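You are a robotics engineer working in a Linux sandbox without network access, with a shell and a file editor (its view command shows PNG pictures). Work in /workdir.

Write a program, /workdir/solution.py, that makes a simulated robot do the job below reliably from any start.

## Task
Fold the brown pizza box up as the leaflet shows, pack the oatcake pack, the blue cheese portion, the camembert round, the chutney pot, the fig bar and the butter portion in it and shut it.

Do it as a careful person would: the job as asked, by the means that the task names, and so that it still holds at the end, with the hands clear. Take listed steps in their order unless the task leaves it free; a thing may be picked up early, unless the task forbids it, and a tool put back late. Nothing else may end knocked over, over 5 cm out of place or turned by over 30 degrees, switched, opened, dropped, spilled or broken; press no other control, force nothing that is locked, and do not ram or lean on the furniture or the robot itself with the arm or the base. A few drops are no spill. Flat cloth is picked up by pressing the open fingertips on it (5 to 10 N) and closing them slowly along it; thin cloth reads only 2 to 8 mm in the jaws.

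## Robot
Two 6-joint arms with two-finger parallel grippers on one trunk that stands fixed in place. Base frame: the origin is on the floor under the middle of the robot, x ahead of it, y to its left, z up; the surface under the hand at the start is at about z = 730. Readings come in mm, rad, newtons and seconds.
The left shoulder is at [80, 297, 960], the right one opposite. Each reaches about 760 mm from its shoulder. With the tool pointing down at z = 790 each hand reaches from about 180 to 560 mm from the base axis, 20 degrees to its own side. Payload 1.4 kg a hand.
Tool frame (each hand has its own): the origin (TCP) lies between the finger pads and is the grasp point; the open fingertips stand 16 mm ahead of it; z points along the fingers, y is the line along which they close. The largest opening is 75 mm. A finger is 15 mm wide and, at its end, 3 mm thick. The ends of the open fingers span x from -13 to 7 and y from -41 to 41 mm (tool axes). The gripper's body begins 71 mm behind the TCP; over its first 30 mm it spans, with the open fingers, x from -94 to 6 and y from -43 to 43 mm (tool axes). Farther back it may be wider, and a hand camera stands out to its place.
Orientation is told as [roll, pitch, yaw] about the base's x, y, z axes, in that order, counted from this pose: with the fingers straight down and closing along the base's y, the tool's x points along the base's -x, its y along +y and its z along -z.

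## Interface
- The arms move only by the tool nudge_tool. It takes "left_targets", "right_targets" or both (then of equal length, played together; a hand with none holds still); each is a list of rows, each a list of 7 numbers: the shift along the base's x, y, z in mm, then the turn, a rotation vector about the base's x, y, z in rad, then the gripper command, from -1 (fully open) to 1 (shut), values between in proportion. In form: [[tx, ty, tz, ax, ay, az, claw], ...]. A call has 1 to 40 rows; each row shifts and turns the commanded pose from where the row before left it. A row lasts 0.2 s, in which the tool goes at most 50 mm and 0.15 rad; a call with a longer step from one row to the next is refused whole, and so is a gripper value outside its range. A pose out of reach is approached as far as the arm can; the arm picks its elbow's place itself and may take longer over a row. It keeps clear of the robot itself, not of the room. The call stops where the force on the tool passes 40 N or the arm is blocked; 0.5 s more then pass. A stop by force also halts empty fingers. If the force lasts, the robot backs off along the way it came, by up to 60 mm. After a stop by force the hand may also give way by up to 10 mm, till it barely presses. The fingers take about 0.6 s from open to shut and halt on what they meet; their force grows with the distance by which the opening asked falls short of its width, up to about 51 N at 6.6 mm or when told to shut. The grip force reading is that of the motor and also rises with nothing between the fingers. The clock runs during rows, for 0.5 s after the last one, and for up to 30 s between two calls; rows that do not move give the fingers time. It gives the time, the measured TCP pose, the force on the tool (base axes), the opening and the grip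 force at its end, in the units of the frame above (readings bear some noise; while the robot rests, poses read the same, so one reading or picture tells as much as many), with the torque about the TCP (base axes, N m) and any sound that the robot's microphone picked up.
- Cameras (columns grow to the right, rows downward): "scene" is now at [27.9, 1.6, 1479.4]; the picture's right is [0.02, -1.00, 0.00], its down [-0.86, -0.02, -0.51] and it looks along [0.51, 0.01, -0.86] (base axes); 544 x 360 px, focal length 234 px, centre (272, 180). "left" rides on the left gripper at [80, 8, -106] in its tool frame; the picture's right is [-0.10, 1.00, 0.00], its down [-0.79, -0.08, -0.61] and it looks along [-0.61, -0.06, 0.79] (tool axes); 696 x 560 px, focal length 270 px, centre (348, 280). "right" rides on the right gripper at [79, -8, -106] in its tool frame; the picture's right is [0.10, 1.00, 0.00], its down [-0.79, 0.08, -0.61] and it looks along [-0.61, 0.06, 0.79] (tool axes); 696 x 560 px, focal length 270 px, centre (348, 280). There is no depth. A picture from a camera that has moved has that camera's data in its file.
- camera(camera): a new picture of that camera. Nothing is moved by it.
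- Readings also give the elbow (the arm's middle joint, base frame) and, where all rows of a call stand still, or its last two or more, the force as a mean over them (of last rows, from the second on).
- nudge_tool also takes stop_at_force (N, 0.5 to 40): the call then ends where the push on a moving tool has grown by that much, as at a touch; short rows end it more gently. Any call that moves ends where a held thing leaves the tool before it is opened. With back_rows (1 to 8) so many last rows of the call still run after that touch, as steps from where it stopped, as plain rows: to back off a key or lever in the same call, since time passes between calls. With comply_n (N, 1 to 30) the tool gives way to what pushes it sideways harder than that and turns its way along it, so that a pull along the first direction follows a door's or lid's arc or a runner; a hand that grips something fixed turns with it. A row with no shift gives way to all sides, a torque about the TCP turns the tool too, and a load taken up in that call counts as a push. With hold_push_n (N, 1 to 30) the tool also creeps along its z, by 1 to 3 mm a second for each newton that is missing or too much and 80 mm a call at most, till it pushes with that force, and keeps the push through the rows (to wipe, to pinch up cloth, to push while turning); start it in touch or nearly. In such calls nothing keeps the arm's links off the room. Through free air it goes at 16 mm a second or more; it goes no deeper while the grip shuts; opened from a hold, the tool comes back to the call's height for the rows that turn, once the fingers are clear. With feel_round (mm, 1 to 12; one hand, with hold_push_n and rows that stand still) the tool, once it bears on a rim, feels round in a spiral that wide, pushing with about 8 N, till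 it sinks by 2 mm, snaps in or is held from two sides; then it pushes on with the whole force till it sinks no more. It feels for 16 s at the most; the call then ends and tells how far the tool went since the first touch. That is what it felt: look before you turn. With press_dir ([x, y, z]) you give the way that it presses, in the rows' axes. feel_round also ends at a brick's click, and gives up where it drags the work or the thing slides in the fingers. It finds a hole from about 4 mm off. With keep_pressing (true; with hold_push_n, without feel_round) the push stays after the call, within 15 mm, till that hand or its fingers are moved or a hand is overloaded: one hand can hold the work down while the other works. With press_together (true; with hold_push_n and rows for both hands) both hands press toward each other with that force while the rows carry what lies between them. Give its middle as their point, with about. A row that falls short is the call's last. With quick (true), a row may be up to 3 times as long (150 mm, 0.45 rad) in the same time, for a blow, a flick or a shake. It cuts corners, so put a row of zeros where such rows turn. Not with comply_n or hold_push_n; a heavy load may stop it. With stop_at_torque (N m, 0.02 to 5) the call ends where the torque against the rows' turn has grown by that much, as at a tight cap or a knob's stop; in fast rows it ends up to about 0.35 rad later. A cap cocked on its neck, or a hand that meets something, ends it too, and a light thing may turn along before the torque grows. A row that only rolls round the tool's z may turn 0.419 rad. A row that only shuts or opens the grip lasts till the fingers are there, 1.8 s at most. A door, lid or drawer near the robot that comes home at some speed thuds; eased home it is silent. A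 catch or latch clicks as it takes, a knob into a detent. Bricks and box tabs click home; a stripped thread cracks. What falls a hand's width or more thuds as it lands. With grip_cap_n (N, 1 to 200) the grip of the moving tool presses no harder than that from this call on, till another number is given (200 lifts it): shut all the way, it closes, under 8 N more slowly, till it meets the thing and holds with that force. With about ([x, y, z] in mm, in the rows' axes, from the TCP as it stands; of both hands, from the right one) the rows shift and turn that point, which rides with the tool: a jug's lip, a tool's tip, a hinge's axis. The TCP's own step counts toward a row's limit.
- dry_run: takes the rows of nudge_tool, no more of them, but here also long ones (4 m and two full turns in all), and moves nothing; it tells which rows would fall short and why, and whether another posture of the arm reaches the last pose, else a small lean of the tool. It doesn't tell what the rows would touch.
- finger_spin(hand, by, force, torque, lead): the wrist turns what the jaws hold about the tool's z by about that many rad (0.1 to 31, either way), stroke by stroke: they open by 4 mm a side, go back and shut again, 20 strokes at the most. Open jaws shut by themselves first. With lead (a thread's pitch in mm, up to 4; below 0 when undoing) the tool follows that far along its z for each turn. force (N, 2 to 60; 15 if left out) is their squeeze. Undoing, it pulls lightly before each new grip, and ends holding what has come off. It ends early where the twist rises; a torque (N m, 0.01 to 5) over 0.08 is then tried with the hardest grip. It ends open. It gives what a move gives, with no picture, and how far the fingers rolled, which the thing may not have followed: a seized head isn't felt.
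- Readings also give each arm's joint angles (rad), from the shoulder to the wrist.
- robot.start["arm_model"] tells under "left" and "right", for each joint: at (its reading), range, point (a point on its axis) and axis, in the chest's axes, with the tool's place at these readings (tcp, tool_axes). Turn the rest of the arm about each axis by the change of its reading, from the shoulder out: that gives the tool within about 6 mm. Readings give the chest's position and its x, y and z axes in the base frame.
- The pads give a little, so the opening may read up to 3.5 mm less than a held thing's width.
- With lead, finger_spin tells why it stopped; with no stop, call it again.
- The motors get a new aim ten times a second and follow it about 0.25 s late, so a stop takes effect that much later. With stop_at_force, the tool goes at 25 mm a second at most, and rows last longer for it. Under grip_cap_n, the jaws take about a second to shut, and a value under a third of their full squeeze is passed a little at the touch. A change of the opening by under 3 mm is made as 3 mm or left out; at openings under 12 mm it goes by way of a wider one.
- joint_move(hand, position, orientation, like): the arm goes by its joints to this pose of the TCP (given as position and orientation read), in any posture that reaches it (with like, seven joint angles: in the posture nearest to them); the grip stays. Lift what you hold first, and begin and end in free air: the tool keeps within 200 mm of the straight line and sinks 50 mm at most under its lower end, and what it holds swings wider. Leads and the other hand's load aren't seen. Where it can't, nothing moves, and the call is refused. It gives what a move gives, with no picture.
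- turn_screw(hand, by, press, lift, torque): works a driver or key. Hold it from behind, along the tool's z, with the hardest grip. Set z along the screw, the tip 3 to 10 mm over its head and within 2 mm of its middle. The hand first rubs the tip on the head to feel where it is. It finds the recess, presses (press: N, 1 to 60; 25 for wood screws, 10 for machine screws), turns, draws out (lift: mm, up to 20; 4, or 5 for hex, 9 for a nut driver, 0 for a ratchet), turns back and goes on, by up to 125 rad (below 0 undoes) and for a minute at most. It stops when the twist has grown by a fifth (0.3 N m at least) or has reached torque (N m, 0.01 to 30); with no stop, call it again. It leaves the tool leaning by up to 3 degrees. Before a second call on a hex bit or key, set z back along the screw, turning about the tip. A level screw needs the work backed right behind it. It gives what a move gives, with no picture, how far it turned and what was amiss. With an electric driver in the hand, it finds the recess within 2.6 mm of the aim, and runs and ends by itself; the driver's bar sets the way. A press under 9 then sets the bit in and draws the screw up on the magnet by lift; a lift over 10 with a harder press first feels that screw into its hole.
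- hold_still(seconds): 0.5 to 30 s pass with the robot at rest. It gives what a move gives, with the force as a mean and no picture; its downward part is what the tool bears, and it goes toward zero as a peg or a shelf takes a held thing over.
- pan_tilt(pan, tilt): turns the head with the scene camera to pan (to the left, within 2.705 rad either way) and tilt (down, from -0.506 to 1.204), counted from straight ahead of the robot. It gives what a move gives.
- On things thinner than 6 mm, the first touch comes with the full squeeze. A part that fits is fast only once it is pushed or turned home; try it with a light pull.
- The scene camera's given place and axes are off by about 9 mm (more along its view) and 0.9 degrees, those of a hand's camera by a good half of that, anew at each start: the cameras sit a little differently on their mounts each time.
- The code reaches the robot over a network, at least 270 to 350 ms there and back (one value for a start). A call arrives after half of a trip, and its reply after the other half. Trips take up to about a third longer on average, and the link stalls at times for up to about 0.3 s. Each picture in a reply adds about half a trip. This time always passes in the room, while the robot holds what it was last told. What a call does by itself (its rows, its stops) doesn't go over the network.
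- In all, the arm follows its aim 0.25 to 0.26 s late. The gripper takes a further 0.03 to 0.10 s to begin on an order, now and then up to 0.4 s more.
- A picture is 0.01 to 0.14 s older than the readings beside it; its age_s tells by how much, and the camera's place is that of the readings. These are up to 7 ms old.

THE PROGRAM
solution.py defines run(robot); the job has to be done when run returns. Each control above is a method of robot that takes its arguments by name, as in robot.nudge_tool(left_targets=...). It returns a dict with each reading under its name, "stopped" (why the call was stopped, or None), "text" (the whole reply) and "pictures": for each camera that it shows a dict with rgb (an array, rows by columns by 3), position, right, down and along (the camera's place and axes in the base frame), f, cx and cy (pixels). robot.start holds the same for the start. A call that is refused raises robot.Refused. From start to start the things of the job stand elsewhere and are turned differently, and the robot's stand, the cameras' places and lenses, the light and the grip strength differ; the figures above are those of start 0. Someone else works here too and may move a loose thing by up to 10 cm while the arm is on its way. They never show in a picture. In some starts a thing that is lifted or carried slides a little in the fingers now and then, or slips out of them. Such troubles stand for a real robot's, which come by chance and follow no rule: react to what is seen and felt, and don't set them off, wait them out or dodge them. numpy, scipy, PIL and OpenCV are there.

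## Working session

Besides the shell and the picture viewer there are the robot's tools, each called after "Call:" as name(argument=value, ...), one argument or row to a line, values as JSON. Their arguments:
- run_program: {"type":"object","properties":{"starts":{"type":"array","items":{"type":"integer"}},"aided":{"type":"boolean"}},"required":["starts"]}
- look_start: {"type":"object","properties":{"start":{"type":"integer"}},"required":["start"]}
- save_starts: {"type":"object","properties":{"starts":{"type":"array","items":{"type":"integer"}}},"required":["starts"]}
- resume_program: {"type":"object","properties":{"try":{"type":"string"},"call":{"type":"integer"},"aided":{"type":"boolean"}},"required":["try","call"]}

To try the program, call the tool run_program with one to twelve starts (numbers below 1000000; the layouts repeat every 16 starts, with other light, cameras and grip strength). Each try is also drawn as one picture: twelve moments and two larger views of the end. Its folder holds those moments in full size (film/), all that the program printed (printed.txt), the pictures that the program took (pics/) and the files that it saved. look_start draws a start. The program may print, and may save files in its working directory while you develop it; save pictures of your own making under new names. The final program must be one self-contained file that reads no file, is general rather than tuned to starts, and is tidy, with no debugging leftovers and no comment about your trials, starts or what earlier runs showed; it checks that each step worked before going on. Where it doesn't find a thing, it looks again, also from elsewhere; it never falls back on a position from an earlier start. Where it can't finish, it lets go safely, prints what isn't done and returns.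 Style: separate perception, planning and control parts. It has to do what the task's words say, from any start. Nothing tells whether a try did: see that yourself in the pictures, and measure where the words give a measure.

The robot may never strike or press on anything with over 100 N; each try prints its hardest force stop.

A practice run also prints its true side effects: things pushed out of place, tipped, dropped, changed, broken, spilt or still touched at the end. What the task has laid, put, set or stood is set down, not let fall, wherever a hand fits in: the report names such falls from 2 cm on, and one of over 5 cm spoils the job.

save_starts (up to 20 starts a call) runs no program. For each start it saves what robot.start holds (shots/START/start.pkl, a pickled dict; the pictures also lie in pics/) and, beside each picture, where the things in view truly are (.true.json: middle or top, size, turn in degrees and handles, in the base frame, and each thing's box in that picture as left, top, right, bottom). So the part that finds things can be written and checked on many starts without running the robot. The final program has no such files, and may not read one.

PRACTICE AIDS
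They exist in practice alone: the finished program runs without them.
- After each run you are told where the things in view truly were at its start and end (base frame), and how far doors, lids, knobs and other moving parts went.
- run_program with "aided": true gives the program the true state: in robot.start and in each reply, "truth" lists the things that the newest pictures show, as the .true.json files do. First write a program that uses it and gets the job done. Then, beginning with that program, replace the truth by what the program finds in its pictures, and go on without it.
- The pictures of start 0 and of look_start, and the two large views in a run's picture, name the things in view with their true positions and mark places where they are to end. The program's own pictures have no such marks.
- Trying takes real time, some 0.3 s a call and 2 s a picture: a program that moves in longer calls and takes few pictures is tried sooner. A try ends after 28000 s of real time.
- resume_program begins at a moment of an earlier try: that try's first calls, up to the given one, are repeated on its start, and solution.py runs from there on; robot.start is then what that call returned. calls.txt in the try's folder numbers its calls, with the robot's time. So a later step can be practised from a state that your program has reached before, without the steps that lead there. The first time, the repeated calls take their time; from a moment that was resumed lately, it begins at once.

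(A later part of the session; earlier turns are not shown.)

```bash
cd /workdir; wc -l src/*.py; ls runs | tail -30
```

```text
  219 src/a_geom.py
  395 src/b_see.py
  105 src/c_food.py
  292 src/d_ctl.py
  794 src/e_plan.py
  186 src/f_pack.py
 1991 total
060_start57
060_start58
060_start59
060_start60
060_start62
060_start63
061_start64
061_start65
061_start66
061_start67
061_start68
061_start69
061_start70
061_start71
061_start72
061_start73
061_start74
061_start77
062_start100
062_start101
062_start102
062_start103
062_start104
062_start105
062_start106
062_start109
062_start96
062_start97
062_start98
062_start99
```

```bash
cd /workdir; cat src/a_geom.py; cat src/d_ctl.py
```

```text
"""Fold the pizza box, pack the six foods in it and shut it.

Parts: geometry (arms and box), perception (pictures to estimates), control (estimates to rows for
the arms) and planning (the leaflet's steps, each one checked before the next).
Units are mm, N and degrees, except for joint angles and rotation vectors (rad).
"""
import copy
import re
from contextlib import suppress
from types import SimpleNamespace

import cv2
import numpy as np
from scipy.ndimage import gaussian_filter1d, uniform_filter1d
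from scipy.optimize import linear_sum_assignment
from scipy.spatial.transform import Rotation

# ====================================================================================== geometry

TABLE = 730.0
EX, EY, UP = np.eye(3)
DOWN_POSE = np.diag([-1.0, 1.0, -1.0])
JOINTS = [0, 1, 3, 4, 5, 6]
rad, deg, norm = np.radians, np.degrees, np.linalg.norm


def sin(angle):
    return np.sin(rad(angle))


def cos(angle):
    return np.cos(rad(angle))


def unit(v):
    return np.asarray(v, float) / max(norm(v), 1e-9)


def cross(a, b):
    return np.stack([a[..., 1] * b[..., 2] - a[..., 2] * b[..., 1],
                     a[..., 2] * b[..., 0] - a[..., 0] * b[..., 2],
                     a[..., 0] * b[..., 1] - a[..., 1] * b[..., 0]], -1)


def spin(vector):
    """Rotation matrix of a rotation vector."""
    return cv2.Rodrigues(np.asarray(vector, float))[0]


def turn(axis, angle):
    return spin(unit(axis) * rad(angle))


def turn_between(start, end):
    return cv2.Rodrigues(end @ start.T)[0][:, 0]


def tool_axes(along, closing):
    """Tool orientation with the fingers pointing `along` and closing along `closing`."""
    z = unit(along)
    y = unit(closing - z * (closing @ z))
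    return np.c_[cross(y, z), y, z]


def upright(yaw):
    """Fingers straight down; the hand's camera looks toward the heading `yaw`."""
    return turn(UP, yaw) @ DOWN_POSE


def tip_offset(finger, width):
    """A fingertip in the tool frame: finger is -1 or 1, or 0 for the middle between both."""
    return np.array([0, finger * width / 2, 16.0])


class Arm:
    """Kinematics of one arm, from the model that the robot gives."""

    def __init__(self, start, name):
        model, chest = start['arm_model'][name], np.array(start['chest position'])
        self.home = np.array(model['at'])[JOINTS]
        self.low, self.high = np.array(model['range'])[JOINTS].T
        self.points = np.array(model['point'])[JOINTS] + chest
        self.axes = np.array([unit(a) for a in np.array(model['axis'])[JOINTS]])
        self.tcp = np.array(model['tcp']) + chest
        self.tool = Rotation.from_matrix(np.array(model['tool_axes']).T).as_matrix()
        self.middle = np.array([400, 280 * np.sign(self.points[0, 1]), 860.0])

    def moved(self, tilt, shift):
        """The same arm, tilted about the middle of its work space and shifted."""
        arm, R = copy.copy(self), spin(tilt)
        arm.points, arm.tcp = ((p - self.middle) @ R.T + self.middle + shift for p in (self.points, self.tcp))
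        arm.axes, arm.tool = self.axes @ R.T, R @ self.tool
        return arm

    def chain(self, q):
        """TCP position and orientation, and a point and the axis of each joint."""
        R, shift, points, axes = np.eye(3), np.zeros(3), np.empty((6, 3)), np.empty((6, 3))
        for i, (point, axis) in enumerate(zip(self.points, self.axes)):
            points[i], axes[i] = R @ point + shift, R @ axis
            R = R @ spin(axis * (q[i] - self.home[i]))
            shift = points[i] - R @ point
        return R @ self.tcp + shift, R @ self.tool, points, axes

    def pose(self, q):
        return self.chain(q)[:2]

    def follow(self, p, R, q, margin=0.0):
        """Joint angles near q for the pose, and how far they fall short of it."""
        scale = np.array([1, 1, 1, 150, 150, 150.0])
        before = np.inf
        for _ in range(30):
            at, facing, points, axes = self.chain(q)
            error = np.r_[p - at, turn_between(facing, R)] * scale
            if norm(error) < 0.02 or abs(norm(error) / before - 1) < 0.005:
                break
            before = norm(error)
            J = np.vstack([cross(axes, at - points).T, axes.T]) * scale[:, None]
            step = np.linalg.solve(J.T @ J + 25 * np.eye(6), J.T @ error)
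            q = np.clip(q + step * min(1, 0.4 / abs(step).max()), self.low + margin, self.high - margin)
        return q, norm(error)

    def solve(self, p, R, margin=0.0):
        """Joint angles for the pose, or None."""
        bearing = np.arctan2(*(p + R @ [-44, 0, -130] - self.points[0])[1::-1])
        heading = np.arctan2(-R[1, 0] - R[0, 1], R[1, 1] - R[0, 0])
        roll = (bearing - heading + np.pi) % (2 * np.pi) - np.pi
        side = np.sign(self.axes[0, 2])
        q, short = self.follow(p, R, np.array([side * bearing, 0.8, 1.4, 0.8, 1.57, side * np.clip(roll, -2, 2)]), margin)
        return q if short < 0.1 else None

    def gravity(self, q):
        """Joint torques from the arm's own weight, N m."""
        p, R, points, axes = self.chain(q)
        centres = np.array([(points[1] + points[2]) / 2, (points[2] + points[3]) / 2,
                            (points[3] + points[4]) / 2, points[5], p + R @ [-30, 0, -80]])
        weights = 9.81e-3 * np.array([1.4, 1.0, 0.45, 0.4, 0.75]) * (np.arange(2, 7) > np.arange(6)[:, None])
        levers = cross(centres - points[:, None], -UP) * axes[:, None]
        return (levers.sum(2) * weights).sum(1)

    def spheres(self, q, width):
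        """The arm and gripper as spheres: rows of x, y, z, radius."""
        p, R, points, axes = self.chain(q)
        along = np.linspace(0, 1, 7)[:, None]
        wrist = points[5] + axes[5] * ((points[4] - points[5]) @ axes[5])
        motor = unit(points[4] - wrist)
        links = np.r_[points[1] + (points[2] - points[1]) * along, points[2] + (points[3] - points[2]) * along,
                      [wrist, wrist + 45 * motor, (wrist + points[3]) / 2 + 40 * motor]]
        hand = [(-44, 0, -125, 34), (-44, 0, -90, 34), (92, 0, -118, 24), (45, 0, -130, 14), (0, 0, -135, 14)]
        for s in (-1, 1):
            hand += [(-70, 35 * s, -87, 25), (-15, 35 * s, -87, 25)]
            hand += [(x, s * (width / 2 + y), z, r) for x, y, z, r in
                     ((0, 0, 8, 9), (-8, 2, -12, 16), (-20, 5, -40, 26), (-60, 12, -60, 20), (-15, 12, -60, 20))]
        hand = np.array(hand)
        return np.r_[np.c_[links, [45] * 14 + [38] * 3], np.c_[p + hand[:, :3] @ R.T, hand[:, 3]]]


# The blank, flat, in the box frame: origin under the middle of the base, Y toward the front wall,
# X away from the robot. A panel's outline begins and ends on its crease.
CARD = 3.0


def mirrored(half):
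    return half + [(-x, y) for x, y in half[::-1]]


def blank_panels():
    panels = {
        'base': (None, mirrored([(94, -99.2), (94, 99)])),
        'front': ('base', mirrored([(95.3, 99), (95.3, 148)])),
        'rim': ('front', mirrored([(91.5, 148), (91.5, 154.8)])),
        'inner': ('rim', mirrored([(91.3, 154.8), (88.5, 201.5), (69, 201.5), (69, 204.3), (35, 204.3), (35, 201.5)])),
        'back': ('base', mirrored([(94.5, -99.2), (94.5, -148.2)])),
        'lid': ('back', mirrored([(89.6, -148.2), (89.6, -336.5)])),
        'flap': ('lid', mirrored([(85, -336.5), (72.5, -378)]))}
    halves = {
        'side': ('base', [(94, -95.9), (143.2, -95.9), (143.2, 95.4), (94, 95.4)]),
        'front ear': ('side', [(97.5, 95.4), (97.5, 155.3), (131.5, 155.3), (141.5, 134.5), (141.5, 95.4)]),
        'back ear': ('side', [(97.5, -95.9), (97.5, -153.5), (131, -153.5), (141.5, -133), (141.5, -95.9)]),
        'wing': ('lid', [(89.6, -154.5), (99, -157), (110.5, -167), (122, -182), (131, -199), (131, -315), (89.6, -330)])}
    for where, sign in (('near ', -1), ('far ', 1)):
        for name, (parent, outline) in halves.items():
            panels[where + name] = (where + parent if parent == 'side' else parent, [(sign * x, y) for x, y in outline])
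    return panels


class Panel:
    def __init__(self, name, parent, outline):
        self.name, self.parent = name, parent
        self.outline = np.c_[outline, np.full(len(outline), CARD / 2)]
        self.hinge = (self.outline[0] + self.outline[-1]) / 2
        self.out = cross(unit(self.outline[0] - self.outline[-1]), UP)
        self.out *= np.sign(self.out @ (self.outline.mean(0) - self.hinge))
        self.axis = cross(self.out, UP)
        self.length = ((self.outline - self.hinge) @ self.out).max()


PANELS = {name: Panel(name, *data) for name, data in blank_panels().items()}
NAMES = list(PANELS)


def rides_on(name, other):
    return name is not None and (name == other or rides_on(PANELS[name].parent, other))


def riders(panels):
    return [name for name in NAMES if any(rides_on(name, other) for other in panels)]


RIDES = np.array([[rides_on(a, b) for b in NAMES] for a in NAMES])


def panel_poses(place, angles):
    """Rotation and shift of each panel, for the box's place (x, y, yaw) and its crease angles."""
    turns, shifts = [turn(UP, place[2])], [np.array([place[0], place[1], TABLE])]
    for panel, angle in zip(list(PANELS.values())[1:], angles[1:]):
        parent = NAMES.index(panel.parent)
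        turns.append(turns[parent] @ turn(panel.axis, angle))
        shifts.append(shifts[parent] + (turns[parent] - turns[-1]) @ panel.hinge)
    return np.array(turns), np.array(shifts)


# ======================================================================================= control

FRICTION = np.array([0.0048, 0.017, 0.012, 0.013, 0.012, 0.010])    # dead band of each joint, rad
STIFFNESS = np.array([80, 80, 80, 10, 10, 10.0])                     # N m / rad
FLEX = rad([0.2, 0.03, 0.11, 0.4, 0.32, 0.3])                        # bend that the readings miss, rad / N m
HOVER, SHUT, NONE = 72.0, 75.0, np.zeros(3)


class Interrupted(Exception):
    """A move was stopped, refused or is out of reach."""


def clearance(spheres, others):
    return (norm(spheres[:, None, :3] - others[:, :3], axis=2) - spheres[:, None, 3] - others[:, 3]).min(initial=np.inf)


class Hand:
    """Turns aims for a fingertip (pose, width, push) into rows that allow for the arm's errors, sag and friction."""

    def __init__(self, name, start):
        self.name = name
        self.arm = self.nominal = Arm(start, name)
        self.offsets, self.gains = np.zeros((2, 6))
        self.aim = SimpleNamespace(width=75.0, squeeze=0.0, finger=0, load=0.0)
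        self.restart(start)
        self.adrift = False

    def true_joints(self, joints):
        return joints + self.offsets + self.gains * (joints - self.arm.home)

    def nominal_joints(self, q):
        return (q - self.offsets + self.gains * self.arm.home) / (1 + self.gains)

    def calibrate(self, arm, offsets, gains):
        joints = self.nominal_joints(self.aim.q)
        self.arm, self.offsets, self.gains = arm, offsets, gains
        self.aim.q = self.true_joints(joints)
        self.sent = copy.copy(self.aim)

    def read(self, reply):
        self.read_pose = (np.array(reply[self.name + '_position']),
                          Rotation.from_euler('xyz', reply[self.name + '_orientation']).as_matrix() @ DOWN_POSE)
        self.read_joints = self.nominal.follow(*self.read_pose, np.array(reply[self.name + '_joint angles'])[JOINTS], -0.1)[0]
        self.bent_joints = self.read_joints + FLEX * (self.arm.gravity(self.read_joints) - self.aim.torque)
        self.width, self.grip = reply[self.name + '_gripper_width'], reply[self.name + '_gripper_force']

    def restart(self, reply):
        """Aim at where the arm is, as the robot does after a stop."""
        aim = self.aim
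        aim.torque, aim.lead, aim.force, aim.moment = np.zeros(6), np.zeros(6), NONE, NONE
        self.read(reply)
        aim.q, aim.plain, aim.pose = self.q, self.read_joints, self.read_pose
        self.rows, self.sent, self.adrift = [], copy.copy(aim), True

    def rejoin(self, done):
        """After a harmless stop, lead from where the arm is back to the rows that were still to come."""
        rows, (p, R) = np.reshape(self.rows[done:], (-1, 7)), self.aim.pose
        for row in rows[::-1]:
            p, R = p - row[:3], spin(-row[3:6]) @ R
        step = np.r_[p - self.read_pose[0], turn_between(self.read_pose[1], R)] / 5
        self.rows = [[*map(float, step), float(rows[0, 6]) if len(rows) else self.claw()]] * 5 + rows.tolist()
        self.adrift = True

    def cancel(self):
        self.rows, self.aim = [], copy.copy(self.sent)

    @property
    def q(self):
        return self.true_joints(self.bent_joints)

    def tip(self, finger=0):
        """Where the fingertip is, and the tool's orientation."""
        p, R = self.arm.pose(self.q)
        return p + R @ tip_offset(finger, self.width), R

    def aimed_tip(self, finger=0):
        p, R = self.arm.pose(self.aim.q)
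        return p + R @ tip_offset(finger, self.aim.width), R

    def spheres(self):
        return self.arm.spheres(self.aim.q, self.aim.width)

    def holds(self, least, most):
        return least <= self.width <= most

    def joints_for(self, point, R, finger=0, width=0.0):
        """Joint angles that put the fingertip there, clear of their limits and of the trunk, or None."""
        q = self.arm.solve(point - R @ tip_offset(finger, width), R)
        if q is None:
            return None
        joints, (x, _, z, radius) = self.nominal_joints(q), self.arm.spheres(q, width)[12:].T
        free = np.minimum(joints - self.arm.low, self.arm.high - joints).min() > 0.03
        trunk = np.hypot(np.maximum(x - 135, 0), np.maximum(abs(z - 845) - 45, 0)) - radius
        return q if free and trunk.min() > 15 else None

    def reaches(self, point, R, finger=0, width=0.0):
        return self.joints_for(point, R, finger, width) is not None

    def bearing(self, point):
        return deg(np.arctan2(*(point - self.arm.points[0])[1::-1]))

    def leaned(self, point, R):
        """The orientation nearest to R, leaning to or from the shoulder, in which the point is reached."""
        axis = cross(point - self.arm.points[0], UP)
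        for lean in sorted(range(-45, 70, 3), key=abs):
            if self.reaches(point, turn(axis, lean) @ R):
                return turn(axis, lean) @ R
        raise Interrupted('out of reach')

    def claw(self):
        return float(np.clip(1 - 2 * (self.aim.width - self.aim.squeeze) / 75, -1, 1))

    def add_row(self, q, lead=1.0):
        aim = self.aim
        p, R, points, axes = self.arm.chain(q)
        aim.torque = cross(axes, p + R @ tip_offset(aim.load, aim.width) - points) @ aim.force / 1000 + axes @ aim.moment
        plain = self.nominal_joints(q) - FLEX * self.arm.gravity(q) + aim.torque * (FLEX + 1 / STIFFNESS)
        aim.lead = np.clip(aim.lead + 4 * (plain - aim.plain), -FRICTION * lead, FRICTION * lead)
        pose = self.nominal.pose(np.clip(plain + aim.lead, self.arm.low + 0.01, self.arm.high - 0.01))
        step = np.r_[pose[0] - aim.pose[0], turn_between(aim.pose[1], pose[1])]
        count = int(max(norm(step[:3]) / 49, norm(step[3:]) / 0.148)) + 1
        self.rows += [[*map(float, step / count), self.claw()]] * count
        aim.q, aim.plain, aim.pose = q, plain, pose

    def rest(self, count):
        self.rows += [[0.0] * 6 + [self.claw()]] * count

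    def go(self, point=None, R=None, width=None, squeeze=0.0, finger=None, force=NONE, moment=NONE, load=None,
           speed=120.0, swing=0.55):
        """Move the fingertip straight to a point, where it pushes with `force` and twists with `moment`.

        What is left out stays, but for the push. `load` shares the push between the fingers (-1 to 1)."""
        aim, old = self.aim, copy.copy(self.aim)
        aim.finger = aim.finger if finger is None else finger
        start, facing = self.aimed_tip(aim.finger)
        point, rotation = start if point is None else point, NONE if R is None else turn_between(facing, R)
        width, aim.squeeze = (aim.width, aim.squeeze) if width is None else (width, squeeze)
        ends = {'width': width, 'force': force, 'moment': moment, 'load': aim.finger if load is None else load}
        count = int(max(max(norm(point - start), abs(width - old.width)) / speed / 0.2, norm(rotation) / swing / 0.2,
                        norm(force - old.force) / 4)) + 1
        for share in np.arange(1, count + 1) / count:
            for key, end in ends.items():
                setattr(aim, key, getattr(old, key) + (end - getattr(old, key)) * share)
            R = spin(rotation * share) @ facing
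            q, short = self.arm.follow(start + (point - start) * share - R @ tip_offset(aim.finger, aim.width), R, aim.q)
            if short > 15:
                raise Interrupted('out of reach')
            self.add_row(q)

    def route(self, target, height):
        """Joint angles on the way to `target`: up to the height if need be, across, and down."""
        (start, _), end = self.aimed_tip(), self.arm.pose(target)
        end = end[0] + end[1] @ tip_offset(0, 0)
        corners = [start, np.r_[start[:2], max(start[2], TABLE + height)], np.r_[end[:2], max(end[2], TABLE + height)], end]
        postures, path = [self.aim.q, self.aim.q, target, target], []
        for a, b, qa, qb in zip(corners, corners[1:], postures, postures[1:]):
            swing = max(norm(turn_between(self.arm.pose(qa)[1], self.arm.pose(qb)[1])), 0.8 * abs(qb - qa).max())
            count = int(np.ceil(max(norm(b - a) / 45, swing / 0.14) - 0.05))
            for share in np.arange(1, count + 1) / max(count, 1):
                q = qa + (qb - qa) * share
                R = self.arm.pose(q)[1]
                path.append(self.arm.follow(a + (b - a) * share - R @ tip_offset(0, 0), R, q, 0.04)[0])
        return path + [target]

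    def travel(self, point, R, width, finger, obstacles):
        """Go through free air, as low as the obstacles (spheres) allow."""
        target = self.joints_for(point, R, finger, 0 if width is None else width)
        if target is None:
            raise Interrupted('out of reach')
        aim, ends, routes = self.aim, [self.aim.q, target], []
        wanted = min([12] + [clearance(self.arm.spheres(q, aim.width), obstacles) - 2 for q in ends])
        for height in (HOVER, 130, 200, 270, 330):
            path = self.route(target, height)
            routes.append((min(wanted, *(clearance(self.arm.spheres(q, aim.width), obstacles) for q in path)), -height, path))
            if routes[-1][0] == wanted:
                break
        aim.force, aim.moment, aim.finger = NONE, NONE, finger
        for q in max(routes, key=lambda r: r[:2])[2]:
            if width is not None and self.aimed_tip()[0][2] > TABLE + HOVER - 15:
                aim.width, aim.squeeze = width, 0.0
            self.add_row(q)
        if width is not None:
            aim.width, aim.squeeze = width, 0.0
        self.rest(2)


class Body:
    """Both hands, and the calls to the robot."""

    def __init__(self, robot):
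        self.robot = robot
        self.hands = self.left, self.right = Hand('left', robot.start), Hand('right', robot.start)
        self.reply, self.heard = robot.start, ''

    def other(self, hand):
        return self.left if hand is self.right else self.right

    def take(self, reply):
        self.reply = reply
        self.heard += str(reply.get('heard', ''))
        for hand in self.hands:
            hand.read(reply)

    def fell_short(self, hand):
        """How far the last call fell short of the hand's rows, in mm."""
        notes = ' '.join(str(note) for key, note in self.reply.items() if key.startswith(hand.name + ' hand out of reach'))
        hand.adrift |= bool(notes)
        return max([max(float(mm), 150 * float(angle)) for mm, angle in re.findall(r'([\d.]+) mm and ([\d.]+) rad', notes)], default=0)

    def play(self, cap=None, slack=9, rejoins=3):
        """Send the rows that the hands have gathered; `cap` limits their grip from here on."""
        moving = [hand for hand in self.hands if hand.rows]
        count = max([len(hand.rows) for hand in moving], default=0)
        for hand in moving:
            hand.rest(count - len(hand.rows))
        for first in range(0, count, 40):
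            call = {hand.name + '_targets': hand.rows[first:first + 40] for hand in moving}
            try:
                self.take(self.robot.nudge_tool(**call, **({} if cap is None else {'grip_cap_n': cap})))
            except self.robot.Refused as refusal:
                raise Interrupted(str(refusal))
            slip = re.search(r'row (\d+) \((left|right) hand\): the held thing left', self.reply['stopped'] or '')
            if slip and rejoins and not getattr(self, slip[2]).aim.squeeze:    # card has slid through open jaws
                for hand in self.hands:
                    hand.rejoin(first + int(slip[1]) - 1)
                return self.play(cap, slack, rejoins - 1)
            lost = self.hands if self.reply['stopped'] else [hand for hand in moving if self.fell_short(hand) > slack]
            if lost:
                for hand in {*lost, *moving}:
                    hand.restart(self.reply)
                raise Interrupted(self.reply['stopped'] or 'fell short')
        for hand in moving:
            hand.rows, hand.sent = [], copy.copy(hand.aim)

    def wait(self, seconds):
        self.play()
        self.take(self.robot.hold_still(seconds=seconds))

    def settle(self, hand, cap=None):
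        """Play the rows, then take out what the joints' friction has left of the way."""
        self.play(cap)
        for _ in range(2):
            if norm((hand.tip()[0] - hand.aimed_tip()[0])[:2]) < 2.5:
                break
            hand.aim.lead = hand.aim.lead + hand.aim.q - hand.q
            hand.add_row(hand.aim.q, lead=1.8)
            hand.rest(1)
            self.play()

    def regain(self, hand):
        """In free air: make the robot's commanded pose known again after a stop."""
        position, R = hand.aim.pose
        angles = Rotation.from_matrix(R @ DOWN_POSE).as_euler('xyz')
        try:
            self.take(self.robot.joint_move(hand=hand.name, position=position.tolist(), orientation=angles.tolist(),
                                            like=list(self.reply[hand.name + '_joint angles'])))
            hand.adrift = False
        except self.robot.Refused:
            hand.adrift = True

    def withdraw(self, hand):
        """Let go, draw the fingers out along themselves and rise."""
        for step in range(4):
            point, R = hand.tip()
            if step and point[2] > TABLE + HOVER - 12:
                break
            try:
                if step == 0:
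                    hand.go(point, R, hand.width, finger=0)
                    hand.go(width=min(hand.width + 25, 75))
                    hand.rest(2)
                    point = point - 30 * R[:, 2]
                    hand.go(point, hand.leaned(point, R), speed=70)
                hand.go(width=75)
                hand.rest(1)
                point = point + UP * max(TABLE + HOVER + 5 - point[2], 10)
                hand.go(point, hand.leaned(point, R))
                hand.rest(1)
                self.play(cap=200)
            except Interrupted:
                hand.cancel()
        if hand.adrift:
            self.regain(hand)

    def shoot(self, hand, picture=None):
        self.play()
        other = self.other(hand)
        picture = picture or self.robot.camera(camera=hand.name)['pictures'][hand.name]
        return Shot(picture, hand.name, hand.nominal, hand.read_joints, hand.bent_joints, hand.width,
                    other.arm.spheres(other.q, other.width))
```

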